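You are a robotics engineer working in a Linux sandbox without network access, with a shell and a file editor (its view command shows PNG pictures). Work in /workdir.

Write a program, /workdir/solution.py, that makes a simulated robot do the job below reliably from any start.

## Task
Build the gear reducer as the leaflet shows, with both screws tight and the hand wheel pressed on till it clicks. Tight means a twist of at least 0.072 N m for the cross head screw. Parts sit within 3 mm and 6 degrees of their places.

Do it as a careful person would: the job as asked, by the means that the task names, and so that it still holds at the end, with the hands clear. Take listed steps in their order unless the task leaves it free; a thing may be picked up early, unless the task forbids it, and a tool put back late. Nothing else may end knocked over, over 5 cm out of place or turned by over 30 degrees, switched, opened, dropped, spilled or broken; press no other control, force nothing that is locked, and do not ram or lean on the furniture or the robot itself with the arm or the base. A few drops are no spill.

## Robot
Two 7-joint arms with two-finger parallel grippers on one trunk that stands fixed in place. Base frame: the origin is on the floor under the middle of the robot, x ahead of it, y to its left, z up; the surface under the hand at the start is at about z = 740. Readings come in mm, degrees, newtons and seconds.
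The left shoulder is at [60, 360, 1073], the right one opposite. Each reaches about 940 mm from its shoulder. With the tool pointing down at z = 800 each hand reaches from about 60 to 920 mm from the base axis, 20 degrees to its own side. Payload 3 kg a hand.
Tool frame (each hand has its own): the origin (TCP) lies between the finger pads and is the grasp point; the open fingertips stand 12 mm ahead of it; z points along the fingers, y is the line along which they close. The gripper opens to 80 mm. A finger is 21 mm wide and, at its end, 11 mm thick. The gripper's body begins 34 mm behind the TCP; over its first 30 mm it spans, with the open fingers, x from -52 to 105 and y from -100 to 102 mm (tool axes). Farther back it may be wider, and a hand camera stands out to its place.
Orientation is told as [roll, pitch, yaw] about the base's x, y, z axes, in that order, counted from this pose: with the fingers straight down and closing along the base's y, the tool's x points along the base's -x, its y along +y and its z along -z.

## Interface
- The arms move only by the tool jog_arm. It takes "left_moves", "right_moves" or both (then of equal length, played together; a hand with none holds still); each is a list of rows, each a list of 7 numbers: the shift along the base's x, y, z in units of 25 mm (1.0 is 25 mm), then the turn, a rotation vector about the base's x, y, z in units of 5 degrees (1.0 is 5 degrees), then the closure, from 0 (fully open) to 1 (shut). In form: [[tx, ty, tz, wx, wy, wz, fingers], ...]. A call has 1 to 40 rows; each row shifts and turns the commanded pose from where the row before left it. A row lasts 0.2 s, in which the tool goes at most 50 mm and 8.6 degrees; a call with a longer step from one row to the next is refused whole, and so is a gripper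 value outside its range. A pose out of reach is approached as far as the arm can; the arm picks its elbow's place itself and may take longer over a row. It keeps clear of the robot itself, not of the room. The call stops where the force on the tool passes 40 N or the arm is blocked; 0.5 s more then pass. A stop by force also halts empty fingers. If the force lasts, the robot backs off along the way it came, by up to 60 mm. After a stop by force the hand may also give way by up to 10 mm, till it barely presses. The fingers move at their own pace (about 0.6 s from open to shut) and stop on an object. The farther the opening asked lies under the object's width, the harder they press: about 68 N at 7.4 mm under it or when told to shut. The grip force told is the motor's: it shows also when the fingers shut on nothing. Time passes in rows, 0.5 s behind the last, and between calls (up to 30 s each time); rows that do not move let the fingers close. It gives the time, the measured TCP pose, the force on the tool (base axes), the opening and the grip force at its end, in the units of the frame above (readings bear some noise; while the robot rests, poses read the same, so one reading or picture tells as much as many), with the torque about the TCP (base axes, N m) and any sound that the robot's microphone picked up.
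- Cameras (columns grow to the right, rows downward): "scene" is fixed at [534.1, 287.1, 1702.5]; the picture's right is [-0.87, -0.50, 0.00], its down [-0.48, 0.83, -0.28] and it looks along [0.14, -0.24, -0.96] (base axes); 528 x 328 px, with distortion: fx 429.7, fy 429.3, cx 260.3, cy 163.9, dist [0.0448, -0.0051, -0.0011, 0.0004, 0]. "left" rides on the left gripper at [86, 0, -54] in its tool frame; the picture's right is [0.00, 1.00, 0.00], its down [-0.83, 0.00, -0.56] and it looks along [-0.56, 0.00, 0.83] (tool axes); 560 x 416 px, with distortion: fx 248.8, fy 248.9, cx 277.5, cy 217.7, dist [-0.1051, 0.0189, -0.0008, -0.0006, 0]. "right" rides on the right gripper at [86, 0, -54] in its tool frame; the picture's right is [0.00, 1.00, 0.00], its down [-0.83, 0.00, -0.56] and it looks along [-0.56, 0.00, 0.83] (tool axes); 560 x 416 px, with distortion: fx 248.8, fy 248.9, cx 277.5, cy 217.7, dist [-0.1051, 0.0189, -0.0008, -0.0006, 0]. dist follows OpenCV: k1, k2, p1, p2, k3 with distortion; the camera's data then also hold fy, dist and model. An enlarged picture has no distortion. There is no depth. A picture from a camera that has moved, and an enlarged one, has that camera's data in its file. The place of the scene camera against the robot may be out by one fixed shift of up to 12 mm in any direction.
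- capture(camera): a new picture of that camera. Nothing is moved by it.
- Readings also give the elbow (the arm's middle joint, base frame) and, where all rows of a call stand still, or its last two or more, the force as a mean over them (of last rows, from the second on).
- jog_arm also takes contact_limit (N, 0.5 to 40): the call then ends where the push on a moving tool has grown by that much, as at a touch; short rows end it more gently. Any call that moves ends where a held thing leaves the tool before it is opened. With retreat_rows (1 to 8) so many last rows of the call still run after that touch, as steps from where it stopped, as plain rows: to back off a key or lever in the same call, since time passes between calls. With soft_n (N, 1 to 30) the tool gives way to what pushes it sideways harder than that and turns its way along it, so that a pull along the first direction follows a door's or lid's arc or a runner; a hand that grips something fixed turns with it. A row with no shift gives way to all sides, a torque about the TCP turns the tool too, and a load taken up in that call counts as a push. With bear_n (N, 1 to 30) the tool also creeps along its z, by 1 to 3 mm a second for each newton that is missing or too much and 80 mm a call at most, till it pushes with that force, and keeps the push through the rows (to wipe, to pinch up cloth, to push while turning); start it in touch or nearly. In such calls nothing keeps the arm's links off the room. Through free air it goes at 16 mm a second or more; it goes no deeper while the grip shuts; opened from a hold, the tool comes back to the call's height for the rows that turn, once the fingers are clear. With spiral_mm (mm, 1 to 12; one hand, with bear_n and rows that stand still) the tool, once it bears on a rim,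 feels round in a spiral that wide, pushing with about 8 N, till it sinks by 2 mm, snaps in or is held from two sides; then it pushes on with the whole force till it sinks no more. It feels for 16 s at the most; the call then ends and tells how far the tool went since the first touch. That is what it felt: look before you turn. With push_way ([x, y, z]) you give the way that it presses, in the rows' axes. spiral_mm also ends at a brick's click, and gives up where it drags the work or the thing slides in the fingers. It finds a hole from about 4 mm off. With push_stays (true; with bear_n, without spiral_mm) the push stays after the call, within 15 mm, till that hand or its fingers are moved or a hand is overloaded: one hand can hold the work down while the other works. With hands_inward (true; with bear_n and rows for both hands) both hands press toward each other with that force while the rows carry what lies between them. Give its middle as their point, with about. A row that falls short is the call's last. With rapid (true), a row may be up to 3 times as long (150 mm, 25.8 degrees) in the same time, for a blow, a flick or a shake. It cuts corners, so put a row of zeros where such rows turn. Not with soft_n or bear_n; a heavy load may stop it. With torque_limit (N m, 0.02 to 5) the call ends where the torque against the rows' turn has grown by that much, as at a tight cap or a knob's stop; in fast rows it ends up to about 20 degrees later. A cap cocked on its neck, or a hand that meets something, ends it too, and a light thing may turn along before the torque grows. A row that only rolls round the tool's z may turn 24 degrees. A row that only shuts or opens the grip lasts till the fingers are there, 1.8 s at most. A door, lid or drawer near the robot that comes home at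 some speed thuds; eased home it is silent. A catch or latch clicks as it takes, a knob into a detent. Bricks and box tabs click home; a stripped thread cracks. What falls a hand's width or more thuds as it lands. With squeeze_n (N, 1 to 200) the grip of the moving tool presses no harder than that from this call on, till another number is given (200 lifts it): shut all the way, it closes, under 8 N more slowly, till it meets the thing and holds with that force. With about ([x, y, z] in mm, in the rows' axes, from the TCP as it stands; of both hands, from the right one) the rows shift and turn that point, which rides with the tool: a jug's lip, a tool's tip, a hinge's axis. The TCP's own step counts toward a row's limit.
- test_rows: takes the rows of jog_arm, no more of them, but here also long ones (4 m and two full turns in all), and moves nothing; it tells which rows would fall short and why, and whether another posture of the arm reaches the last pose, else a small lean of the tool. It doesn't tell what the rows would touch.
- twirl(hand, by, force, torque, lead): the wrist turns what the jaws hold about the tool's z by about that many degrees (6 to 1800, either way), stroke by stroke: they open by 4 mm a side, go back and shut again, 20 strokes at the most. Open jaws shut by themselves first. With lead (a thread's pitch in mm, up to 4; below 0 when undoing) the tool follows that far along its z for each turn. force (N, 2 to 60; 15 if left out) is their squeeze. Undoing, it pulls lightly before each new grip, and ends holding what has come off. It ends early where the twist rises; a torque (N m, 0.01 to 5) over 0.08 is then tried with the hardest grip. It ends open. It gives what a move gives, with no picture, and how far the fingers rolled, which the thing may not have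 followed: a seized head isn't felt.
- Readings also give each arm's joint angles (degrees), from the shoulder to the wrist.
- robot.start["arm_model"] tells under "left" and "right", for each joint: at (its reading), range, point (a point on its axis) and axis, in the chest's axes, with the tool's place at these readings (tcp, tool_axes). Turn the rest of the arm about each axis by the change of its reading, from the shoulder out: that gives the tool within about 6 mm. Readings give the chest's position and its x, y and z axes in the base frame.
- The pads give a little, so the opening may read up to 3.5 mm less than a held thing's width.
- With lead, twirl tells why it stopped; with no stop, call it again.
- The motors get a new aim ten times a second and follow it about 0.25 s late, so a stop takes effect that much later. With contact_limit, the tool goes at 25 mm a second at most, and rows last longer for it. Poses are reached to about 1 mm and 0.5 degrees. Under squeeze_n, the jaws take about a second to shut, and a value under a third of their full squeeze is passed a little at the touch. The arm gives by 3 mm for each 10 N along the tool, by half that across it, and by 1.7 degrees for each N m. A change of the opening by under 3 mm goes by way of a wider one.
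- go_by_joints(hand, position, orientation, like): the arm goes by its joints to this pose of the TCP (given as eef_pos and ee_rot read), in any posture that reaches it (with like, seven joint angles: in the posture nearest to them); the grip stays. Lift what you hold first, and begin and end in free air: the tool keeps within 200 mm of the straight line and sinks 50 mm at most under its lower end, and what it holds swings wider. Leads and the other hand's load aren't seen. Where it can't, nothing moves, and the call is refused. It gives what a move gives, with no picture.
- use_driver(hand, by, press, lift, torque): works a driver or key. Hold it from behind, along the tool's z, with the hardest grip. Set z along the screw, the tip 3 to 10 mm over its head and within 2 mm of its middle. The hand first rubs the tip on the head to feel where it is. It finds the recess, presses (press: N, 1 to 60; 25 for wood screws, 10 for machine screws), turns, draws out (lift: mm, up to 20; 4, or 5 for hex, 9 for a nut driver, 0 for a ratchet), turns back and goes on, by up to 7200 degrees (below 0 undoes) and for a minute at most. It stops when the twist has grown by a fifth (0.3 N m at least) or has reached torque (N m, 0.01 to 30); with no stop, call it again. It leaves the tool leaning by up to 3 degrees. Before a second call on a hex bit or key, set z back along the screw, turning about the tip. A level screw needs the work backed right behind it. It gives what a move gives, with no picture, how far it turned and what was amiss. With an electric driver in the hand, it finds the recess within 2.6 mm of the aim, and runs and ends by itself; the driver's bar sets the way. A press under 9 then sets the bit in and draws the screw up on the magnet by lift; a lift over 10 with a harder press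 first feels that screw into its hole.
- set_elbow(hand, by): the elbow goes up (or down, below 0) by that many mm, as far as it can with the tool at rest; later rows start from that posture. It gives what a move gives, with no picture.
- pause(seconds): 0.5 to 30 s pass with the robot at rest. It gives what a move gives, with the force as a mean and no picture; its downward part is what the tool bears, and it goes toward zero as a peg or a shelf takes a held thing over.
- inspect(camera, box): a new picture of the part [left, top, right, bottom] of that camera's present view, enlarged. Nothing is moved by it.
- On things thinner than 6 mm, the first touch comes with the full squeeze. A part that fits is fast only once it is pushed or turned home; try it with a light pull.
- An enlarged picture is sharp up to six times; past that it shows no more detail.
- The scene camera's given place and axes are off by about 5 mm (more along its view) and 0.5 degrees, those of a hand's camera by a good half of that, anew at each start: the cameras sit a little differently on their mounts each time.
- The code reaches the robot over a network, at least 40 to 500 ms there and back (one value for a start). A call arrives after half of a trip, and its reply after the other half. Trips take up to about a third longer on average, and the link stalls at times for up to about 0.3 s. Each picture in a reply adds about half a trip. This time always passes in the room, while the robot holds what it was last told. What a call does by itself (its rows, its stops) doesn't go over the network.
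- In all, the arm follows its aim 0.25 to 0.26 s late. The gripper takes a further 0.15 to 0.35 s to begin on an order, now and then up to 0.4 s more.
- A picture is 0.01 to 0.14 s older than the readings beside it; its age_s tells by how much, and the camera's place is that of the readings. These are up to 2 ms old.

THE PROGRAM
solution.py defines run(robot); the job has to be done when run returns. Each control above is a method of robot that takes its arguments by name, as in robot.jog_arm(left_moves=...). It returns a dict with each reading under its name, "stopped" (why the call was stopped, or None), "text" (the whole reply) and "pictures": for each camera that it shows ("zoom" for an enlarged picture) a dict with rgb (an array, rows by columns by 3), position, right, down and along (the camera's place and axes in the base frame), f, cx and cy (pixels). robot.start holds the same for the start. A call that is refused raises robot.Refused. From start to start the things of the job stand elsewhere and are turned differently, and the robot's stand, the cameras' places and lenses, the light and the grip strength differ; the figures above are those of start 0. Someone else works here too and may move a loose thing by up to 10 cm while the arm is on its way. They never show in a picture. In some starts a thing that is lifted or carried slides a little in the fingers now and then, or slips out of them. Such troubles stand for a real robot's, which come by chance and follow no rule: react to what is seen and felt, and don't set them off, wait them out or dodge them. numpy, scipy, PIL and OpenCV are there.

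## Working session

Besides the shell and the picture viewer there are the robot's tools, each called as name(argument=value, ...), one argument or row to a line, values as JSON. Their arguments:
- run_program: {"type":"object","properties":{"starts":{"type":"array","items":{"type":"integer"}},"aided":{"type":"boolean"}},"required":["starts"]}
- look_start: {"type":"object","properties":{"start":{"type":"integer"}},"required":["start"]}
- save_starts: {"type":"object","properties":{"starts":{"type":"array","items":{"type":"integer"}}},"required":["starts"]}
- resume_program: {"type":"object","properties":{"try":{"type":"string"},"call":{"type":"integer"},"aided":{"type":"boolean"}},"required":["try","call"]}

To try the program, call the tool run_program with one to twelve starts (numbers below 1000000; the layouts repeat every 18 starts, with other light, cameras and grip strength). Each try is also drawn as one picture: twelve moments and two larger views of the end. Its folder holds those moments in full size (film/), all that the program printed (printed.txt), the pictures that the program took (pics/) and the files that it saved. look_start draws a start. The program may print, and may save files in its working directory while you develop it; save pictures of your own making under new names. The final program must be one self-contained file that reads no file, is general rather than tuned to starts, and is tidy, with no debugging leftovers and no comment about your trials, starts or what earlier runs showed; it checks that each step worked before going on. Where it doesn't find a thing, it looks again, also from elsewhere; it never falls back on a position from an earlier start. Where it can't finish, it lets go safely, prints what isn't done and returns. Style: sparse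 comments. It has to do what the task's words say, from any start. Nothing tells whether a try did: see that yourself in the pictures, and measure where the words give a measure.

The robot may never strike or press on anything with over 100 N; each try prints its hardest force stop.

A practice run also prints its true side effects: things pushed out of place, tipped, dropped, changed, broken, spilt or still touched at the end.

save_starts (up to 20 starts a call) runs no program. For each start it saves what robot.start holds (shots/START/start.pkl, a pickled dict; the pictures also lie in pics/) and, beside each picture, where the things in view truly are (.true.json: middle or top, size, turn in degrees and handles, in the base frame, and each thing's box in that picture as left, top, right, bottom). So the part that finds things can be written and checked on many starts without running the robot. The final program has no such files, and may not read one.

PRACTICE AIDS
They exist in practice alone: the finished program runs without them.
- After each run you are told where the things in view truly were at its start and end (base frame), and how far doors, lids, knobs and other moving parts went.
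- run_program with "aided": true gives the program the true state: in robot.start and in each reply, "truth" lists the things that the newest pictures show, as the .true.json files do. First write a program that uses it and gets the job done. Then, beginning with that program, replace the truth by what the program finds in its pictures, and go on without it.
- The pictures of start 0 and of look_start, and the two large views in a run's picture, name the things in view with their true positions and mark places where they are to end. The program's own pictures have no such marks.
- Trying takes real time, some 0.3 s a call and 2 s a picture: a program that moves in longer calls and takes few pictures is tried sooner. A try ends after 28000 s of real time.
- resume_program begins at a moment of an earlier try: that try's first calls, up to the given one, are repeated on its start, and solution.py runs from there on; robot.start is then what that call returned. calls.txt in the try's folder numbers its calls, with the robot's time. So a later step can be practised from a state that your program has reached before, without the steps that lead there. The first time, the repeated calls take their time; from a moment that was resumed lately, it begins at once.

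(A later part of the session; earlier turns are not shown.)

```bash
cd /workdir && cat src/e_find.py
```

```text
# ---------------------------------------------------------------- finding things

LOOKOUTS = [(arm, frame([x, y, z], tool_turn(0, pitch))) for arm, x, y, z, pitch in (
    (1, 690, -20, 1020, 3), (1, 700, -300, 1010, 3), (0, 700, 320, 1010, 3), (0, 720, 130, 990, 10),
    (0, 620, 450, 1000, 0), (1, 600, -100, 960, 0), (0, 600, 160, 960, 0), (1, 750, -120, 980, 16))]


def silhouette(view, points, grow=0):
    mask = np.zeros(view.rgb.shape[:2], np.uint8)
    cv2.fillConvexPoly(mask, cv2.convexHull(np.rint(view.project(points)).astype(np.int32)), 1)
    return ndimage.maximum_filter(mask, 2 * grow + 1) > 0


class Overview:
    """A wide picture of the table, with each pixel's colour told against the bare table's."""

    def __init__(self, arm):
        self.view = view = arm.look()
        pixels = view.pixels
        self.places = places = view.ground(pixels, TABLE)[..., :2]
        self.valid = ((places > WORK_AREA[0]) & (places < WORK_AREA[1])).all(-1) & view.shows(pixels)
        for box in Hand(arm.opening).boxes:
            self.valid &= ~silhouette(view, carry(arm.pose, box[CORNERS, [0, 1, 2]]), 5)
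        if arm.loaded:
            self.valid &= ~silhouette(view, carry(arm.pose @ inv(arm.hold), arm.part.kind.cloud), 12)
        tone = np.log(view.tone)
        u, v = np.moveaxis(2 * pixels / view.size - 1, -1, 0)
        terms = np.stack([u ** i * v ** j for i in range(5) for j in range(5 - i)], -1)
        table = np.median(tone[self.valid], 0)
        for limit in (0.25, 0.15, 0.1, 0.07, 0.07):
            bare = self.valid & (np.abs(tone - table).max(-1) < limit)
            table = terms @ np.linalg.lstsq(terms[bare][::7], tone[bare][::7], rcond=0.02)[0]
        self.colour = (tone - table) @ np.array([[1, 1, 1], [3, -3, 0], [0, -3, 3]]).T / 3
        self.bare = (np.abs(self.colour - [-0.1, 0, 0]) < [0.2, 0.03, 0.03]).all(-1)

    def covered(self, parts, grow):
        masks = [silhouette(self.view, carry(part.pose, part.kind.cloud), grow) for part in parts if part.known]
        return np.any([np.zeros_like(self.valid), *masks], 0)

    def like(self, kind):
        light, *tint = COLOURS[kind]
        spread = 0.025 + 0.3 * norm(tint)
        return (np.abs(self.colour - COLOURS[kind]) < [0.14 + 0.15 * abs(light) + spread, spread, spread]).all(-1)

    def blobs(self, kind, riders, taken):
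        """Patches with the colours and about the size of an upright part, as (misfit, middle, heading)."""
        view, found = self.view, []
        mask = np.any([*map(self.like, {kind, *riders})], 0) & ~self.bare & self.valid & ~taken
        labels, _ = ndimage.label(ndimage.gaussian_filter(mask.astype(float), 1 + min(kind.radius, 28) / 14) > 0.4)
        large = np.flatnonzero(np.bincount(labels.ravel()) > kind.size ** 2 / 50)
        for label in np.setdiff1d(large, [0, *labels[ndimage.binary_dilation(~self.valid, iterations=2)]]):
            blob = ndimage.binary_fill_holes(labels == label)
            points = view.ground(np.argwhere(blob)[:, ::-1], TABLE + kind.seen_at)
            middle, (length, width), heading = cv2.minAreaRect(points[:, :2].astype(np.float32))
            heading += 90 * (width > length)
            model = silhouette(view, carry(frame([*middle, TABLE], heading), kind.cloud))
            ring = ndimage.maximum_filter(blob, 15) & ~ndimage.maximum_filter(blob, 9) & ~taken
            misfit = abs(np.log(blob.sum() / max(model.sum(), 1))) + 1.5 * np.mean(~(self.bare & self.valid)[ring])
            if misfit < 1.3:
                found.append((misfit, middle, heading))
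        return sorted(found)

    def suspects(self, cell, part):
        """Where a stray part may lie: patches of its colour, or that hide table that used to be bare."""
        kind, cells = part.kind, np.rint((self.places - WORK_AREA[0]) / 4).astype(int)
        was_bare = cell.floor_plan[tuple(np.moveaxis(np.clip(cells, 0, np.array(GRID.shape[:2]) - 1), -1, 0))] > 0
        like = self.like(kind) & ~self.covered([other for other in cell.parts if other is not cell.base], 1)
        mask = (like | (was_bare & ~self.covered(cell.parts, 4))) & ~self.bare & self.valid
        labels, count = ndimage.label(ndimage.gaussian_filter(mask.astype(float), 1.2) > 0.45)
        found = []
        for blob in (labels == label for label in range(1, count + 1)):
            point = self.view.ground(np.argwhere(blob).mean(0)[::-1], TABLE + min(kind.radius, kind.height) / 2)
            size = blob.sum() / silhouette(self.view, kind.cloud - kind.middle + point).sum()
            misfit = (abs(np.log(size)) + 1.5 * np.mean(~like[blob]) + np.mean(~was_bare[blob])
                      + norm((point - part.last_seen[:3, 3])[:2]) / 400)
            note("suspect", kind.name, misfit, size, np.mean(like[blob]), np.mean(was_bare[blob]), point) if misfit < 4 else 0
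            found += [(misfit, point)] * int(misfit < 2.7)
        return [point for _, point in sorted(found, key=lambda entry: entry[0])[:3]]


def make_out(kind, views, point, top, scene):
    """The best fit of a part that lies near the point, no higher than on top, among the things of the scene."""
    guesses = []
    for view, other in (views, views[::-1]):
        explained = [carry(pose, outline(view, shape, pose, scene)[0]) for shape, pose in scene]
        for level in np.arange(TABLE + 6, top + 12, 30) + min(kind.radius, kind.height) / 2:
            found = sweep(view, kind, np.array([*point[:2], level]), 38, np.concatenate([np.zeros((0, 3)), *explained]))
            guesses += [(evidence, pose, view, other) for evidence, pose in found]

    def merit(found):
        return (found.support - 0.35) * np.sqrt(found.count)

    tried, fits = [], []
    for _, pose, view, other in sorted(guesses, key=lambda entry: -entry[0]):
        ends = carry(pose, [kind.middle, kind.middle + [0, 0, 15], kind.middle + [15 * (kind is BRIDGE), 0, 0]])
        if len(tried) < 14 and all(np.abs(ends - before).max() > 5 for before in tried):
            tried.append(ends)
            ray = (view.eye - ends[0]) / (view.eye[2] - ends[0, 2])
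            poses = [shifted(pose, ray * height) for height in np.arange(-21, 22, 3)]
            pose = search(other, kind.sketch, poses, 2 * kind.grain, grain=0.7 * kind.grain)[0][1]
            found = fit(views, kind.sketch, pose, [4, 4, 4, 12, 12, 12], scene, 3 * kind.grain, kind.middle)
            fits += [found] * plausible(kind, found.pose, scene)
    finals = []
    for found in sorted(fits, key=merit)[-3:]:
        for end in (np.eye(4), overturned(kind))[:1 + (kind is SHORT_SHAFT)]:
            poses = [found.pose @ end @ frame(turn=turn) for turn in kind.turns]
            pose = search(views[0], kind.shape, poses, 1.5)[0][1]
            finals.append(fit(views, kind.shape, pose, [2, 2, 2, 4, 4, 4], scene, 1.2, kind.middle))
    best = max(finals, key=merit, default=None)
    note("made out", kind.name, [(round(f.support, 2), f.count, round(lean_of(f.pose))) for f in finals])
    if best is None or best.support < 0.58:
        return None
    if kind is SPACER and best.pose[:3, 2] @ [-0.3, 0, 1] < 0:
        best.pose = best.pose @ overturned(kind)
    return best


def overturned(kind):
    return frame(2 * kind.middle, rot([180, 0, 0]))


def plausible(kind, pose, scene):
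    """Whether a part could be there, and not in the table or in another thing."""
    core = carry(pose, 0.85 * (kind.cloud - kind.middle) + kind.middle)
    return bool(core[:, 2].min() > TABLE - 3 and (not scene or Group(scene).contains(core).mean() < 0.3))


class Eyes:
    """Finds the parts and measures how they stand."""

    def __init__(self, cell):
        self.cell = cell

    def overview(self, arm, pose, astray=None):
        """Looks over the table from that pose, and takes stock of what stands upright on it."""
        cell = self.cell
        for other in cell.arms:
            if other.pose[2, 3] < 900:
                other.go(raised(other.pose, 915 - other.pose[2, 3]), pace=20)
        if arm.part is None:
            arm.closure = 0.0
        cell.travel(arm, pose)
        over = Overview(arm)
        for part in cell.parts:
            if part.known and part.host is None and part.kind in COLOURS:
                shown = over.covered([part], 0) & over.valid
                if shown.sum() > 40 and over.bare[shown].mean() > 0.6:
                    part.forget()
            if part.local is None and part is not astray and not cell.holding(part):
                riders = [other.kind for other in cell.parts if other.host is part and part is cell.base]
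                for misfit, middle, heading in over.blobs(part.kind, riders, over.covered(cell.parts, 3))[:3]:
                    if self.identify(arm, part, middle, heading):
                        break
            if part.kind is BRIDGE and part.known and part.last_seen is None and not cell.every(REST):
                cell.parts += [Part(REST, raised(part.pose, -14))] * int(part.pose[2, 3] > TABLE + 7)
        self.chart(over)
        return over

    def survey(self, needed, least=1):
        """Looks from one place after another till the needed parts are found."""
        for count, (index, pose) in enumerate(LOOKOUTS, 1):
            arm = self.cell.arms[index]
            self.overview(arm, pose)
            for part in needed:
                if part.local is None and part.last_seen is not None and part.seat is None:
                    self.identify(arm, part, part.last_seen[:2, 3], yaw_of(part.last_seen))
            if count >= least and all(part.known for part in needed):
                return

    def find(self, part):
        """Makes sure that the base and the part are known."""
        cell = self.cell
        for thing in (cell.base, part.host, part):
            if thing is not None and not thing.known and not cell.holding(thing):
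                if thing.seat is None or thing.last_seen is None:
                    self.survey([thing])
                if not thing.known and (thing.seat is None or not self.seek(thing)):
                    raise Trouble(f"the {thing.kind.name} is nowhere to be seen")

    def seek(self, part):
        """Looks for a part that may lie anyhow: where it was lost, on the base, and then all over the table."""
        cell, tried = self.cell, []
        if part.last_seen is None:
            part.last_seen = cell.base.pose
        last = part.last_seen[:3, 3]
        above = frame([np.clip(last[0] - 20, 520, 720), np.clip(last[1], -450, 520), 960], tool_turn(0))
        lookouts = [(int(last[1] > 0), above), *sorted(LOOKOUTS, key=lambda entry: norm(entry[1][:3, 3] - last))]
        for count, (index, pose) in enumerate(lookouts):
            points = self.overview(cell.arms[index], pose, part).suspects(cell, part)
            host = {1: cell.base, 3: cell.holder}.get(count)
            if host and host.known:
                places = [last, *carry(host.pose, np.outer([-81, -27, 27, 81], [1, 0, 0]))]
                points += sorted(places, key=lambda place: norm(place - last))
            for point in points:
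                if all(norm((point - other)[:2]) > 20 for other in tried):
                    tried.append(point)
                    if self.examine(part, point):
                        return True
        return False

    def examine(self, part, point):
        """Looks from two sides for a part that lies anyhow near the point; tells whether it is there."""
        cell, kind, views = self.cell, part.kind, []
        point = np.array([*point[:2], TABLE + 15])
        arm = max(cell.arms, key=lambda arm: min(arm.spare_reach(frame(point, DOWNWARD)), 40) + arm.pose[0, 3] / 20)
        for side in (-60, 60):
            poses = np.array([frame([*point[:2], 920], arm.bearing(frame(point))) @ frame([-back, side, 0], DOWNWARD)
                              for back in np.arange(kind.size / 2 - 45, 110, 20)])
            if arm.strain(poses).min() == np.inf:
                return False
            arm.closure = 0.0
            cell.travel(arm, poses[np.argmin(arm.strain(poses))])
            views.append(arm.look(point, kind.size + 85))
        scene = [(other.kind.shape, other.pose) for other in cell.others(point, 60 + kind.size / 2, [part])]
        top = cell.cloud(point, 30 + kind.size / 4, [part])[:, 2].max(initial=TABLE)
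        found = make_out(kind, views, point, top, scene)
        keep_examine(cell, kind, views, point, top, found, scene)
        if found:
            part.pose = settled(kind, found.pose)
        return part.known

    def identify(self, arm, part, middle, heading):
        """Tells by an enlarged picture whether the part stands at that place."""
        kind = part.kind
        turns = heading + np.add.outer([0, 180], [-4, -2, 0, 2, 4]).ravel() if kind.period == 360 else kind.turns
        levels = (0, 14) if kind is BRIDGE else [0]
        poses = [frame([*middle, TABLE + level], turn) for level in levels for turn in turns]
        centre = carry(poses[0], kind.middle)
        view = arm.look(centre, kind.size + 30)
        shape, scene = self.cell.group(part), self.cell.scene(arm, centre, [part])
        score, pose = search(view, shape, poses, 6 + kind.size / 10, scene, grain=1.0)[0]
        found = fit([view], shape, pose, [5, 5, 1, 0.2, 0.2, 4], scene, 2.5, kind.middle)
        note("identify", kind.name, score, found.support, found.pose[:3, 3], yaw_of(found.pose), view=view, items=[(shape, found.pose)], scene=scene)
        if found.support > 0.5 and score > 0.2:
            part.pose = frame([*found.pose[:2, 3], pose[2, 3]], yaw_of(found.pose))
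        return part.known

    def chart(self, over):
        """Whatever else hides the table is an obstacle; a wide one, like the leaflet, only slopes in front."""
        cell, view = self.cell, over.view
        pixels = view.project(np.dstack([GRID, np.full(GRID.shape[:2], TABLE)]))
        islands, _ = ndimage.label(ndimage.binary_opening(over.bare & over.valid, iterations=2))
        table = (np.bincount(islands.ravel()) > 2500)[islands] & (islands > 0)
        other = ndimage.binary_opening(~table & ~over.covered(cell.parts, 6), iterations=2)
        bare, other = (view.shows(pixels) & (view.sample(pixels, (mask & over.valid).astype(np.float32)) > 0.9)
                       for mask in (~other, other))
        cell.floor_plan[other & (cell.floor_plan == 0)] = -1
        cell.floor_plan[bare] = 1
        nearest = ndimage.distance_transform_edt(cell.floor_plan == 0, return_distances=False, return_indices=True)
        blocked = cell.floor_plan[tuple(nearest)] < 0
        labels, _ = ndimage.label(blocked)
        wide = (np.bincount(labels.ravel()) > 1500)[labels]
        depth = np.where(wide, *(ndimage.distance_transform_edt(blocked, (4, aside)) for aside in (24, 4)))
        edge = blocked & (depth < 130)
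        cell.clutter = np.c_[GRID[edge], TABLE + 2 + 1.8 * depth[edge]]

    def locate(self, arm, part):
        """Looks closely at a part that lies about where it is believed to, and corrects its pose."""
        kind, cell = part.kind, self.cell
        view = arm.look(part.middle, min(kind.size, 150) + 14)
        scene = cell.scene(arm, part.middle, [part])
        score, pose = search(view, kind.shape, [part.pose @ frame(turn=turn) for turn in kind.turns], 10, scene)[0]
        tilt = 0.2 if lean_of(pose) < 2 else 2
        found = fit([view], kind.shape, pose, [5, 5, 0.3, tilt, tilt, 4], scene, 1.5, kind.middle)
        if kind in GEARS and found.support > 0.3 and tilt < 1:
            found = self.clock(view, kind, found.pose, scene)
        note("locate", kind.name, score, found.support, difference(found.pose, part.pose), view=view, items=[(kind.shape, found.pose)], scene=scene)
        if found.support < 0.5:
            part.misses += 1
            (cell.holder if part.host is cell.holder and part.misses == 1 else part).forget()
            raise Trouble(f"the {kind.name} is not where it was")
        # The part's height is better known than the hand's.
        high = carry(found.pose, kind.middle)[2] - part.middle[2]
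        arm.pose, part.pose = raised(arm.pose, -high), settled(kind, raised(found.pose, -high))

    @staticmethod
    def clock(view, kind, pose, scene):
        """A gear's teeth fit in many turns; its hexagonal socket tells which is the true one."""
        top = frame(kind.height * UP)
        socket = search(view, SOCKET, [pose @ top @ frame(turn=turn) for turn in range(0, 60, 2)], 1, grain=0.2)[0][1]
        socket = fit([view], SOCKET, socket, [1, 1, 0.2, 0.2, 0.2, 4], (), 0.7).pose
        pose = pose @ frame(turn=yaw_of(inv(pose) @ socket))
        fits = [fit([view], kind.shape, pose @ frame(turn=turn), [5, 5, 0.3, 0.2, 0.2, 4], scene, 1.5, kind.middle)
                for turn in (0, 60, 120)]
        return max(fits, key=lambda found: found.support - abs(wrap(yaw_of(inv(pose) @ found.pose), 60)) / 30)

    def in_hand(self, arm, least=0.5):
        """Looks how the part sits in the fingers; tells whether it was made out that clearly."""
        kind, pose, pivot = arm.part.kind, inv(arm.hold), arm.grip.point
        view = arm.look(carry(pose, kind.middle), min(kind.size, 110) + 8, np.eye(4))
        near = self.cell.others(arm.pose[:3, 3], 40)
        scene = [(Hand(arm.opening), np.eye(4)), *[(part.kind.shape, inv(arm.pose) @ part.pose) for part in near]]

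        def fitted(start, expect):
            return fit([view], kind.shape, start, [1.5, 0.5, 1.5, 3, 4, 3], scene, 1.5, pivot, expect)

        score, guess = search(view, kind.shape, [pose], 6, scene, level=False)[0]
        found = max((fitted(start, pose) for start in (pose, guess)), key=lambda found: found.support)
        if found.support < 0.7:
            swung = [nudged(pose @ frame(pivot), np.array([0, 0, slide, 0, turn, 0])) @ frame(-pivot)
                     for turn in range(-40, 41, 4) for slide in (0, 5)]
            guesses = search(view, kind.shape, swung, 7, scene, level=False)[:3]
            found = max([found, *[fitted(guess, guess) for _, guess in guesses]], key=lambda found: found.support)
        note("in hand", kind.name, score, found.support, difference(found.pose @ frame(arm.grip.point), pose @ frame(arm.grip.point)), view=view, items=[(kind.shape, found.pose)], scene=scene)
        if found.support >= least:
            arm.hold = inv(found.pose)
        return found.support >= least

    def sight(self, arm, spot, without=(), size=100):
        """Measures the base near a spot of its own frame; gives the picture and the base's pose in it."""
        cell, base = self.cell, self.cell.base
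        view = arm.look(carry(base.pose, spot), size)
        shape = cell.group(base, without)
        scene = cell.scene(arm, carry(base.pose, spot), [base, *[part for part in cell.parts
                                                                 if part.host is base and part not in without]])
        score, pose = search(view, shape, [raised(base.pose, height) for height in (0, -3, 3)], 7, scene)[0]
        found = fit([view], shape, pose, [3, 3, 1, 0.3, 0.3, 1], scene, 1.5, expect=base.pose)
        note("base", score, found.support, difference(found.pose, base.pose), view=view, items=[(shape, found.pose)], scene=scene)
        if found.support < 0.45:
            base.forget()
            raise Trouble("the base is not where it was")
        level = frame(turn=yaw_of(found.pose))
        base.pose = shifted(level, carry(found.pose, spot) - carry(level, spot))
        return view, found.pose

    def gauge(self, arm, part, turns):
        """Measures how a built-in part is turned; it may be off by any of the turns."""
        kind = part.kind
        view = arm.look(part.middle, kind.size + 6)
        scene = self.cell.scene(arm, part.middle, [part])
        score, pose = search(view, kind.shape, [part.pose @ frame(turn=turn) for turn in turns], 2.5, scene, 0.4)[0]
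        found = fit([view], kind.shape, pose, [2, 2, 1, 0.5, 0.5, 4], scene, 1.0, kind.middle)
        note("gauge", kind.name, score, found.support, difference(found.pose, part.pose), yaw_of(found.pose), view=view, items=[(kind.shape, found.pose)], scene=scene)
        if found.support > 0.4:
            part.local = part.local @ frame(turn=difference(found.pose, part.pose)[5])

    def lift_of(self, arm, part, most):
        """How far a built-in part stands over its seat; None if it isn't there."""
        kind = part.kind
        view, base = self.sight(arm, carry(part.local, kind.middle), [part])
        seat, scene = base @ part.local, self.cell.scene(arm, part.middle, [part])
        score, pose = search(view, kind.shape, [raised(seat, h) for h in np.arange(0, most, 1.5)], 0.5, scene)[0]
        lift = pose[2, 3] - seat[2, 3]
        found = fit([view], kind.shape, pose, [0.15, 0.15, 3, 0.5, 0.5, 3], scene, 1.0, expect=raised(seat, lift))
        note("lift", kind.name, score, found.support, lift, difference(found.pose, seat), view=view, items=[(kind.shape, found.pose)], scene=scene)
        return found.pose[2, 3] - seat[2, 3] if found.support > 0.35 else None
```

```bash
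cd /workdir && cat src/f_job.py; cat dev.py
```

```text
# ---------------------------------------------------------------- the job

SCREW_TORQUE = 0.13
STROKE = 240


class Job:
    def __init__(self, robot):
        self.robot = robot
        self.cell = Cell(robot)
        self.eyes = Eyes(self.cell)
        self.base = self.cell.base

    def steps(self):
        """The leaflet's steps, as (name, action, its arguments)."""
        *parts, wheel = kit = self.cell.kit
        first, second = self.cell.every(SCREW)
        return [("finding the parts", self.prepare),
                *[(f"making room for the {part.kind.name}", self.make_room, part) for part in kit
                  if part.kind not in (BUSH, SCREW, *SHAFTS)],
                *[(f"fitting the {part.kind.name}", self.build_in, part) for part in parts],
                ("starting the first screw", self.start_screw, first),
                ("tightening the second screw", self.tighten, second),
                ("tightening the first screw", self.tighten, first),
                ("pressing on the hand wheel", self.build_in, wheel)]

    def persist(self, action, *arguments):
        """Repeats an action after each mishap, from the state in which that left things, while there is hope."""
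        mishaps = []
        while True:
            try:
                return action(*arguments)
            except (Trouble, self.robot.Refused) as trouble:
                mishaps.append(str(trouble))
                for arm in self.cell.arms:
                    if arm.part is not None and not arm.loaded:
                        arm.part.last_seen, arm.part = arm.pose, None
                if len(mishaps) == 14 or mishaps[-5:].count(str(trouble)) == 5:
                    raise
                print(f"Trying again: {trouble}.")

    def prepare(self):
        for arm in self.cell.arms:
            arm.open_to(48)
            if not arm.calibrate():
                arm.go(frame([600, 300 * arm.side, 1000], tool_turn(0, 10)))
                arm.calibrate()
        self.eyes.survey(list(self.cell.parts), least=3)

    def make_room(self, part):
        """Shifts the part now if the gear train, once it stands, would bar the hand from it."""
        self.eyes.find(part)
        if self.cell.holding(part) or (not part.handy and self.cell.plan(part, foresee=True)[0] > 25):
            self.shift(part)

    def build_in(self, part):
        self.eyes.find(part)
        if part.known and self.fell_home(part):
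            return
        arm = self.cell.holding(part) or self.fetch(part)
        self.let_go(arm, self.insert(arm), self.base)
        lift = self.eyes.lift_of(arm, part, part.seat.entry)
        show_truth(self.cell, "reducer base", *[n for n, k in NAMES.items() if k is part.kind], last=part)
        if lift is None or lift > 2.5:
            part.forget()
            raise Trouble(f"the {part.kind.name} is not seen in its place")
        if part.kind in SHAFTS:
            self.eyes.gauge(arm, part, range(-30, 30, 3))

    def fell_home(self, part):
        """Whether a part that was lost has turned up in its seat; it then stays there."""
        local = inv(self.base.pose) @ part.pose
        off = local[:3, 3] - part.seat.place
        if norm(off[:2]) > 3 or off[2] > 2.5 or lean_of(local) > 8 or (part.kind is BRIDGE and abs(yaw_of(local)) > 6):
            return False
        part.local, part.host = frame(part.seat.place, yaw_of(local)), self.base
        return True

    # ------------------------------------------------------------ taking up and setting down

    def fetch(self, part):
        """Takes the part up; till a hold suits both ends of its way, it is set down handier and more upright."""
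        for _ in range(6):
            upright = lean_of(part.pose) < 2
            limit = np.inf if part.kind.rests[0] or (upright and part.handy) else 25
            if (upright or part.kind not in GEARS) and self.cell.plan(part)[0] < limit:
                return self.pick(part)
            self.shift(part)
            self.eyes.find(part)
        raise Trouble(f"no hold brings the {part.kind.name} to its place")

    def shift(self, part):
        def effort(arm):
            cost, _, hold, grip = self.cell.plan(part, True, [arm])
            landings = [] if hold is None else self.cell.landings(arm, part, hold, grip, part.middle)
            return cost + landings[0][0] if landings else np.inf

        self.set_down(self.cell.holding(part) or self.pick(part, True, [min(self.cell.arms, key=effort)]))

    def pick(self, part, rough=False, arms=None):
        cell, kind = self.cell, part.kind
        for closely in (False, True):
            cost, arm, hold, grip = cell.plan(part, rough, arms)
            if arm is None:
                part.forget()
                raise Trouble(f"there is no way to take the {kind.name}")
            arms, tool = [arm], part.pose @ hold
            # The hold counts as failed till the fingers have the part.
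            part.failures.append(tool)
            arm.closure = 1 - (grip.width + 10) / 80
            cell.travel(arm, raised(tool, 45))
            if not closely:
                part.failures.pop()
                self.eyes.locate(arm, part)
        note("pick", kind.name, arm.name, cost, tool_heading(tool), tool_lean(tool), arm.spare_reach(tool), carry(inv(hold), grip.point), grip.point[2], lean_of(part.pose))
        arm.go(raised(tool, 16), pace=20)
        gap = lowest(tool, hand_boxes(grip.width + 10)) - TABLE
        if arm.touch(16 + (gap + 1.5) * (gap < 1.5), 5, 4):
            arm.move(raised(arm.pose, 0.6))
        if arm.pose[2, 3] > tool[2, 3] + 3.5:
            arm.move(raised(arm.pose, 30), pace=10)
            raise Trouble(f"the hand met something on its way to the {kind.name}")
        arm.shut(200)
        note("gripped", arm.opening, arm.reading("force"), arm.pose[2, 3] - tool[2, 3])
        part.forget()
        if not -4.5 < arm.opening - grip.width < 3:
            arm.open_to(max(arm.opening, grip.width) + 8)
            arm.move(raised(arm.pose, 30), pace=10)
            raise Trouble(f"the fingers missed the {kind.name}")
        part.failures.pop()
        arm.part, arm.hold, arm.grip, arm.tries = part, hold, grip, 0
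        arm.go(raised(arm.pose, 22), pace=10)
        return arm

    def set_down(self, arm):
        cell, part = self.cell, arm.part

        def outlook(landing):
            cost, pose = landing[0], settled(part.kind, landing[1], 25)
            ahead = cell.plan(part, pose=pose, foresee=True)[0]
            return cost + (ahead if ahead < 40 else min(ahead, 40 + min(cell.plan(part, True, pose=pose)[0], 200)))

        self.eyes.in_hand(arm)
        landings = cell.landings(arm, part, arm.hold, arm.grip, arm.pose[:3, 3])
        if not landings:
            raise Trouble(f"there is no room to set the {part.kind.name} down")
        cost, goal = min(landings[:4], key=outlook)
        note("set down", cost, goal[:3, 3], lean_of(goal))
        part.failures.append(goal @ arm.hold)
        cell.travel(arm, raised(goal @ arm.hold, 8))
        part.failures.pop()
        self.lower(arm)

    def lower(self, arm):
        """Lets the held part down where it is, till something bears it."""
        part = arm.part
        for _ in range(8):
            if arm.bear(3) > 1.5:
                break
        self.let_go(arm, arm.pose @ inv(arm.hold))
        if lean_of(part.pose) < 10 and part.kind.rests[0] == 0:
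            part.pose = frame([*part.middle[:2], TABLE], yaw_of(part.pose))
        else:
            part.forget()
        part.handy = True

    def let_go(self, arm, local, host=None):
        part = arm.part
        arm.open_to(arm.grip.width + 6)
        part.local, part.host, arm.part = local, host, None
        arm.move(raised(arm.pose, 6), raised(arm.pose, 45), pace=15)

    # ------------------------------------------------------------ putting in

    def insert(self, arm):
        """Brings the held part home; gives its pose on the base."""
        cell, eyes, base, part = self.cell, self.eyes, self.base, arm.part
        kind, seat = part.kind, part.seat
        choices = [seat.local @ frame(turn=turn) for turn in seat.turns]
        goals = [raised(base.pose @ local, seat.drop + 2) for local in choices]
        costs = cell.awkwardness(arm, part, arm.hold, arm.grip, goals)
        arm.tries += 1
        if costs.min() == np.inf or arm.tries > 3:
            self.set_down(arm)
            raise Trouble(f"the {kind.name} can't be brought home with this hold")
        local = choices[np.argmin(costs)]
        part.failures.append(base.pose @ local @ arm.hold)
        # From straight over the base, the bridge would hide it.
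        hovers = [raised(base.pose @ frame([0, aside, 0]) @ local @ arm.hold, seat.entry + 10)
                  for aside in ((50, -50) if kind is BRIDGE else [0])]
        cell.travel(arm, max(hovers, key=arm.spare_reach))
        if not eyes.in_hand(arm):
            self.set_down(arm)
            raise Trouble(f"the {kind.name} does not sit in the fingers as it should")
        eyes.sight(arm, seat.place + min(seat.entry, 20) * UP * (kind is not BRIDGE), size=max(100, 0.9 * kind.size))
        if seat.mesh:
            eyes.gauge(arm, seat.mesh[0], np.arange(-6, 6.1, 1.5))
        goal = base.pose @ local @ arm.hold
        if kind is BRIDGE:
            arm.go(raised(goal, seat.entry + 10), pace=15)
        arm.go(raised(goal, seat.entry + 1.5), pace=4)
        if seat.mesh and self.sink(arm, goal, seat.entry, 16):
            swung = local @ frame(turn=self.mesh_swing(local, *seat.mesh))
            arm.move(arm.pose @ inv(local @ arm.hold) @ swung @ arm.hold, pace=4)
        home = self.click(arm, goal) if kind is WHEEL else self.sink(arm, raised(goal, seat.drop), seat.entry - seat.drop)
        arm.bear(1.5, 5)
        if home and kind is not WHEEL:
            eyes.in_hand(arm, 0.7)
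        landed = inv(base.pose) @ arm.pose @ inv(arm.hold)
        note("landed", difference(landed, local))
        if not home or (kind is not WHEEL and (landed[2, 3] > local[2, 3] + seat.drop + 4.5 or lean_of(landed) > 15)):
            arm.move(raised(arm.pose, 8), pace=4)
            raise Trouble(f"the {kind.name} did not go home")
        return frame(seat.place, yaw_of(local if kind is BRIDGE else landed))

    @staticmethod
    def mesh_swing(local, mate, mate_teeth, own_teeth):
        """How far a gear has to turn so that its teeth stand over the gaps of its mate."""
        way = np.degrees(np.arctan2(*(local - mate.local)[1::-1, 3]))
        shares = [(heading - yaw_of(pose)) * count / 360 - phase for heading, pose, (count, phase)
                  in ((way, mate.local, mate_teeth), (way + 180, local, own_teeth))]
        return wrap(sum(shares) - 0.5, 1) * 360 / own_teeth[0]

    def sink(self, arm, goal, rim, stop=0.0):
        """Lets the part slide down under a light push, past the rim to its seat or to that height over it."""
        def short():
            return arm.pose[2, 3] - goal[2, 3] - stop

        def glide():
            if stop:
                arm.move(raised(arm.pose, -short()), pace=4, contact_limit=6, soft_n=1)
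            return stop and short() < 2

        if glide():
            return True
        for push, wiggle in ((5, 0), (6, 70), (10, 70)):
            for _ in range(6):
                felt = arm.bear(push, 8 if stop else 8 + int(max(0, short()) / 3), wiggle / max(arm.part.kind.radius, 14))
                note("bear", push, difference(arm.pose, goal), arm.reading("force"))
                if felt > 0.6 * push or (stop and short() < 10):
                    break
            if push == 5 and short() + stop > rim - max(3.5, rim / 5):
                arm.bear(8, spiral=3)
                note("spiral", difference(arm.pose, goal), arm.reading("force"))
                continue
            if short() < 2.2 or (felt < 0.6 * push and glide()):
                break
        return short() < 2.5

    def click(self, arm, goal):
        """Presses the hand wheel on till it is heard to snap."""
        arm.heard = ""
        if self.sink(arm, raised(goal, 5), arm.part.seat.entry - 5):
            for push in (12, 20, 30):
                if "snap" in arm.heard or "click" in arm.heard:
                    break
                arm.bear(push)
                note("press", push, arm.heard, difference(arm.pose, goal), arm.reading("force"))
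        return "snap" in arm.heard or "click" in arm.heard

    # ------------------------------------------------------------ the screws

    def start_screw(self, screw):
        """Turns a screw part of the way in, so that it holds the bridge but does not clamp it yet."""
        if self.turn_screw(screw, 4)[1] > 2.4:
            raise Trouble("the screw does not take its thread")

    def tighten(self, screw):
        tight, lift = self.turn_screw(screw, 10)
        if not tight or lift > 1.4:
            raise Trouble("the screw is not tight")

    def turn_screw(self, screw, strokes):
        """Turns a screw with the fingers; tells whether it took the torque, and how high it still stands."""
        cell, base = self.cell, self.base
        if screw.host is not base:
            self.build_in(screw)
        self.eyes.find(screw)
        screw.local = frame(screw.seat.place - 3 * UP)
        arm = max(cell.arms, key=lambda arm: min(arm.spare_reach(frame(screw.middle, DOWNWARD)), 60) + arm.pose[0, 3] / 100)
        heading = arm.bearing(screw.pose) - 45 * arm.side + STROKE / 2
        arm.closure = 1 - 15 / 80
        cell.travel(arm, frame(screw.middle + 46 * UP, tool_turn(heading)))
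        self.eyes.sight(arm, carry(screw.local, 12 * UP), [screw])
        arm.go(frame(screw.middle + 24 * UP, tool_turn(heading)), pace=10)
        stops = 0
        try:
            for _ in range(strokes):
                arm.swivel(wrap(heading - tool_heading(arm.pose) - STROKE / 2) + STROKE / 2, 8.4)
                # The fingertips feel for the bridge and rise off it, lest their rubbing pass for a tight screw.
                if not arm.touch(14, 3, 2):
                    raise Trouble("the fingers do not find the bridge")
                low = arm.pose[2, 3] - screw.middle[2]
                arm.move(raised(arm.pose, 1.8))
                arm.shut(35)
                if not 5 < arm.opening < 11 or norm(arm.reading("force")) > 15:
                    raise Trouble("the fingers have no proper hold of the screw")
                arm.move(raised(arm.pose, -0.5))
                arm.swivel(-STROKE, 4 if stops else 8, torque_limit=SCREW_TORQUE)
                note("stroke", arm.opening, low, wrap(heading - tool_heading(arm.pose) - 120) + 120, arm.reading("torque"), arm.reading("force"))
                stops = stops + 1 if "torque" in (arm.reply["stopped"] or "") else 0
                arm.open_to(15)
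                if stops == 2:
                    break
                arm.move(raised(arm.pose, 1.5))
        finally:
            arm.open_to(15)
            arm.move(raised(arm.pose, 6), raised(arm.pose, 35), pace=15)
        lift = self.eyes.lift_of(arm, screw, 6)
        show_truth(self.cell, "reducer base", "cross head screw", last=screw)
        if lift is None:
            screw.forget()
            raise Trouble("the screw is not seen in its place")
        return stops == 2, lift

    def finish(self):
        """Sets down whatever is held, and takes both hands away from the work."""
        for arm in self.cell.arms:
            for action in (self.set_down, self.lower, self.cell.park):
                try:
                    if arm.loaded or action == self.cell.park:
                        action(arm)
                except (Trouble, self.robot.Refused) as trouble:
                    print(f"While clearing away: {trouble}.")


def run(robot):
    job = Job(robot)
    steps = job.steps()
    try:
        while steps:
            note("=====", steps[0][0])
            job.persist(*steps[0][1:])
            steps.pop(0)
        print("The reducer is built.")
    except (Trouble, robot.Refused) as trouble:
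        print(f"Stopped, since {trouble}. Not done: {', '.join(step[0] for step in steps)}.")
    finally:
        job.finish()


# ---- dev hooks
import pickle, time, os
np.set_printoptions(precision=2, suppress=True, linewidth=200)
NOTES = []
def log(*a):
    with open("log.txt", "a") as f: f.write(" ".join(map(str, a)) + "\n")
_print = print
def print(*a):
    _print(f"[{CLOCK[0]:.0f}s]", *a); log("!!!!!", *a)
CLOCK = [0.0]
def note(*args, view=None, items=(), scene=()):
    txt = " ".join(f"{a:.2f}" if isinstance(a, (float, np.floating)) else str(a) for a in args)
    tag = ""
    if args[0] == "pick": LAST[0] = args[1]
    if view is not None:
        tag = f"n{len(NOTES):03d}"
        NOTES.append(dict(txt=txt, rgb=view.rgb, f=view.f, centre=view.centre, pose=view.pose, poses=[p for _, p in items]))
        im = view.rgb.copy()
        for shape, pose in items:
            p, _ = outline(view, shape, pose, scene)
            for u, v in view.project(carry(pose, p)):
                cv2.circle(im, (int(round(u * 16)), int(round(v * 16))), 9, (255, 0, 255), -1, cv2.LINE_AA, 4)
        cv2.putText(im, txt[:60], (3, 405), 0, 0.45, (255, 255, 0), 1)
        cv2.imwrite(f"{tag}.jpg", im[:, :, ::-1])
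    log(f"[{CLOCK[0]:.0f}s #{CALLS[0]}] {tag} {txt}")
EXAMS = []
def keep_examine(cell, kind, views, point, top, found, scene):
    tr = [t for t in TRUTH.get("now", []) if NAMES.get(t["name"]) is kind and norm(np.subtract(t["centre"], point)[:2]) < 70]
    EXAMS.append(dict(kind=kind.name, views=[dict(rgb=v.rgb, f=v.f, centre=v.centre, pose=v.pose) for v in views], point=point, top=top,
                      scene=[(p.kind.name, p.pose) for p in cell.parts if p.known and any(p.kind.shape is s and np.allclose(p.pose, q) for s, q in scene)],
                      found=found and found.pose, truth=tr, note=len(NOTES)))
    for v in views:
        note("examine", len(EXAMS) - 1, kind.name, *([found.support, carry(found.pose, kind.middle), lean_of(found.pose)] if found else ["-", point]), view=v,
             items=[(kind.shape, found.pose)] if found else [], scene=scene)
    log("      truth", [(t["centre"], t["yaw"], t["tilt"]) for t in tr])
JOB = []; DROPS = {}; RNG = [None]
_job_init = Job.__init__
def _init(self, robot):
    _job_init(self, robot); JOB.append(self)
Job.__init__ = _init
def inject(f, k):
    """opens the fingers in mid carry"""
    if not JOB or not DROPS or set(k) - {"left_moves", "right_moves"}: return None
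    key = next(iter(k)); arm = JOB[0].cell.arms[key[0] == "r"]; rows = k[key]
    if arm.part is None or rows[0][6] != 1.0: return None
    i = JOB[0].cell.kit.index(arm.part)
    if i not in DROPS: return None
    moving = [n for n, r in enumerate(rows) if norm(r[:6]) > 0.01]
    if DROPS[i] >= len(moving):
        DROPS[i] -= len(moving); return None
    n = moving[DROPS.pop(i)]
    wide = 1 - (arm.grip.width + 5) / 80
    if n: f(**{key: rows[:n]})
    f(**{key: [[*(np.array(r[:6]) * 0.5).tolist(), wide] for r in rows[n:n + 2]]})
    r = f(**{key: [[0, 0, 0.3, 0, 0, 0, wide]] * 2 + [[0, 0, 0, 0, 0, 0, 1.0]] * 5})
    r["stopped"] = "injected: the held thing left the tool"
    return r
CALLS = [0]; LAST = [None]
TRUTH = {}
class Spy:
    def __init__(self, robot):
        self._r = robot; self.start = robot.start; self.Refused = robot.Refused
    def __getattr__(self, name):
        f = getattr(self._r, name)
        def call(**k):
            r = (inject(f, k) if name == 'jog_arm' else None) or f(**k); CALLS[0] += 1
            CLOCK[0] = r.get("time", CLOCK[0])
            if "truth" in r: TRUTH["now"] = r["truth"]
            if name not in ("inspect", "capture"):
                extra = [l for l in r["text"].split("\n") if not l.startswith(("time", "left_", "right_", "chest", "left joints", "right joints"))]
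                if extra: log(f"   <{name} #{CALLS[0]}>", " | ".join(extra)[:400])
                if r.get("stopped"):
                    h = "left" if "left_moves" in k or k.get("hand") == "left" else "right"
                    log("      at", r[h + "_eef_pos"], r[h + "_ee_rot"], "F", r[h + "_force"], "T", r[h + "_torque"], r[h + "_opening"])
                    if "left the tool" in r["stopped"]:
                        _print(f"[{CLOCK[0]:.0f}s] SLIP", LAST[0], r[h + "_eef_pos"])
            return r
        return call
def truth(name):
    return [(t["centre"], t["yaw"], t["tilt"]) for t in TRUTH.get("now", []) if t["name"] == name]
def dump():
    pickle.dump(NOTES, open("notes.pkl", "wb")); pickle.dump(EXAMS, open("exams.pkl", "wb"))
NAMES = {"reducer base": BASE, "flanged bush": BUSH, "input shaft": INPUT_SHAFT, "short shaft": SHORT_SHAFT, "pinion gear": PINION,
         "double gear": DOUBLE_GEAR, "gear spacer": SPACER, "output gear": OUTPUT_GEAR, "bearing bridge": BRIDGE, "hand wheel": WHEEL}
NAMES["cross head screw"] = SCREW
def show_truth(cell, *names, last=None):
    for t in TRUTH.get("now", []):
        if t["name"] in names and (t["name"] == "reducer base" or norm(np.subtract(t["centre"], last.middle)[:2]) < 15):
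            log("      truth", t["name"], t["centre"], "foot/top", t["foot_top_z"], "yaw", t["yaw"], "tilt", t["tilt"])
_run = run
def run(robot):
    try:
        _run(Spy(robot))
    finally:
        dump()
```

```bash
cd /workdir && cat t13.py t24.py sv.py; ls runs | tail -5; ls runs/$(ls runs | tail -1)
```

```text
from sv import *
import solution as M
from solution import *
import time
class FA:
    loaded=False; part=None
    def __init__(s,vd): s.v=mkview(M,vd); s.pose=vd['tool']; s.opening=vd['opening']
    def look(s,*a): return s.v
class R: start=pickle.load(open('/workdir/shots/0/start.pkl','rb')); Refused=KeyError
def setup(d,ks=None):
    job=Job(R); c=job.cell
    for t in d['truth']:
        K=NAMES.get(t['name']); P=frame([*t['centre'][:2],t['foot_top_z'][0]],t['yaw'])
        if K is INPUT_SHAFT: c.holder.local=P@frame([86,0,-4])
        if K is BRIDGE: c.parts.append(Part(REST,raised(P,-14)))
        for p in c.every(K):
            if p.local is None: p.local=P; break
    for k in range(len(d['views'])): job.eyes.chart(Overview(FA(d['views'][k])))
    return job
def rp(hold): return Rotation.from_matrix(hold[:3,:3]@DOWNWARD).as_euler("xyz",degrees=True)[:2].round()
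def fake(job,out,loud=12):
    c=job.cell
    def pick(part,rough=False,arms=None):
        cost,arm,hold,grip=c.plan(part,rough,arms)
        if arm is None: raise Trouble(part.kind.name+' NONE')
        if cost>loud or rough: out.append(f'{"SHIFT " if rough else ""}{part.kind.name} {cost:.0f}{arm.name[0]} rp{rp(hold)} pad{carry(inv(hold),grip.point)[[0,2]].round(1)} sp{arm.spare_reach(part.pose@hold):.0f}')
        arm.pose=part.pose@hold; part.forget(); arm.part,arm.hold,arm.grip=part,hold,grip
        return arm
    def travel(arm,goal): arm.pose=goal
    def lower(arm):
        p=arm.part; g=raised(arm.pose,-8)@inv(arm.hold); t=lean_of(g); rest=p.kind.rests[np.abs(p.kind.rests-t).argmin()]
        out.append(f'->{g[:2,3].round()} t{t:.0f}')
        if rest==80 and p.kind is BUSH: rest=90
        ax=np.cross(UP,g[:3,2]); g[:3,:3]=rot(ax/max(norm(ax),1e-9)*(rest-t))@g[:3,:3]
        p.local=settled(p.kind,raised(g,-30)); p.handy=True; arm.part=None
    def build_in(part):
        arm=job.fetch(part); arm.part=None
        part.host,part.local=c.base,part.seat.local
    job.pick=pick; job.lower=lower; c.travel=travel; job.eyes.in_hand=lambda a:True
    job.build_in=build_in; job.turn_screw=lambda s,n:(True,0); job.prepare=lambda:0
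def dry(job):
    out=[]; fake(job,out)
    try:
        for n,st,*a in job.steps(): st(*a)
    except Trouble as t: out.append('!!!! '+str(t))
    return out
if __name__=='__main__':
  M.note=lambda *a,**k:0
  for n,(s,d) in enumerate(all_surveys(M)):
    if n%2!=int(sys.argv[1]): continue
    job=setup(d); t0=time.time()
    out=dry(job)
    M._print(s,s%18,f'{time.time()-t0:.0f}s','; '.join(out),flush=True)
from t13 import *
M.note=lambda *a,**k:0
for s,d in all_surveys(M):
    if s%18 not in (1,7,17,0,11,13,15): continue
    job=setup(d); c=job.cell; br=c.every(BRIDGE)[0]
    M._print(s,[p.kind.name for p in c.parts if not p.known],'base',c.base.pose[:2,3],round(yaw_of(c.base.pose)),'bridge',br.pose[:2,3],round(yaw_of(br.pose)))
    for arm in c.arms:
        cost,a,hold,grip=c.plan(br,True,[arm])
        if a: M._print('  ',arm.name,round(cost),rp(hold),carry(inv(hold),grip.point),round(arm.spare_reach(br.pose@hold)),'gap',round(clearance(br.pose@hold,hand_boxes(36),c.cloud(br.middle,200,[br])),1))
import pickle,glob,numpy as np,cv2,sys
sys.path.insert(0,'/workdir')
np.set_printoptions(precision=2,suppress=True,linewidth=180)
def mkview(M,d):
    return M.View(dict(f=d['f'],cx=d['centre'][0],cy=d['centre'][1],rgb=d['rgb']),d['pose'])
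def surveys():
    for f in sorted(glob.glob('/workdir/runs/024_*/survey.pkl')):
        d=pickle.load(open(f,'rb')); t={}
        for x in d['truth']: t[(x['name'],round(x['centre'][0]),round(x['centre'][1]))]=x
        d['truth']=list(t.values()); yield int(f.split('start')[1].split('/')[0]),d
def grid(ims,n):
    h=max(i.shape[0] for i in ims); w=max(i.shape[1] for i in ims)
    g=np.zeros(((len(ims)+n-1)//n*h,n*w,3),np.uint8)
    for k,i in enumerate(ims):
        r,c=divmod(k,n); g[r*h:r*h+i.shape[0],c*w:c*w+i.shape[1]]=i
    return g
def save(f,im): cv2.imwrite('/workdir/pics/'+f,np.ascontiguousarray(im[:,:,::-1]))
import json,os
def more_surveys(M):
    for s,run in ((0,'028_start0'),(1,'029_start1'),(11,'029_start11'),(13,'029_start13'),(15,'029_start15'),(17,'029_start17')):
        views=[]
        for f in sorted(glob.glob(f'/workdir/runs/{run}/pics/*t.json'))[2:5]:
            j=json.load(open(f)); j=j.get('camera',j); j['rgb']=cv2.imread(f[:-4]+'png')[:,:,::-1]
            v=M.View(j); views.append(dict(rgb=v.rgb,f=v.f,centre=v.centre,pose=v.pose,tool=v.pose@np.linalg.inv(M.MOUNT),opening=80.))
        t={}
        for cam in ('scene','left','right'):
            d=json.load(open(f'/workdir/shots/{s}/pics/000_{cam}.true.json')); d=d.get('things',d)
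            for x in d: t[(x['name'],round(x['centre'][0]),round(x['centre'][1]))]=x
        yield s,dict(views=views,truth=list(t.values()))
def all_surveys(M): return sorted([*surveys(),*more_surveys(M)],key=lambda e:e[0]%18)
029_start3
029_start4
029_start7
029_start8
029_start9
calls.txt
film
film.png
log.txt
n000.jpg
n001.jpg
n002.jpg
n003.jpg
n004.jpg
n005.jpg
n006.jpg
n007.jpg
n008.jpg
n009.jpg
n010.jpg
n011.jpg
n012.jpg
n013.jpg
n014.jpg
n015.jpg
n016.jpg
n017.jpg
n018.jpg
n019.jpg
n020.jpg
n021.jpg
n022.jpg
n023.jpg
n024.jpg
n025.jpg
n026.jpg
n027.jpg
n028.jpg
n029.jpg
n030.jpg
n031.jpg
n032.jpg
n033.jpg
n034.jpg
n035.jpg
n036.jpg
n037.jpg
n038.jpg
n039.jpg
n040.jpg
n041.jpg
n042.jpg
n043.jpg
n044.jpg
n045.jpg
n046.jpg
n047.jpg
n048.jpg
n049.jpg
n050.jpg
n051.jpg
n052.jpg
n053.jpg
n054.jpg
n055.jpg
n056.jpg
n057.jpg
n058.jpg
n059.jpg
n060.jpg
n061.jpg
n062.jpg
n063.jpg
n064.jpg
n065.jpg
n066.jpg
n067.jpg
n068.jpg
n069.jpg
n070.jpg
n071.jpg
n072.jpg
n073.jpg
n074.jpg
n075.jpg
n076.jpg
n077.jpg
n078.jpg
n079.jpg
n080.jpg
n081.jpg
n082.jpg
n083.jpg
n084.jpg
n085.jpg
n086.jpg
n087.jpg
n088.jpg
n089.jpg
n090.jpg
n091.jpg
n092.jpg
n093.jpg
n094.jpg
n095.jpg
notes.pkl
pics
printed.txt
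solution.py
```

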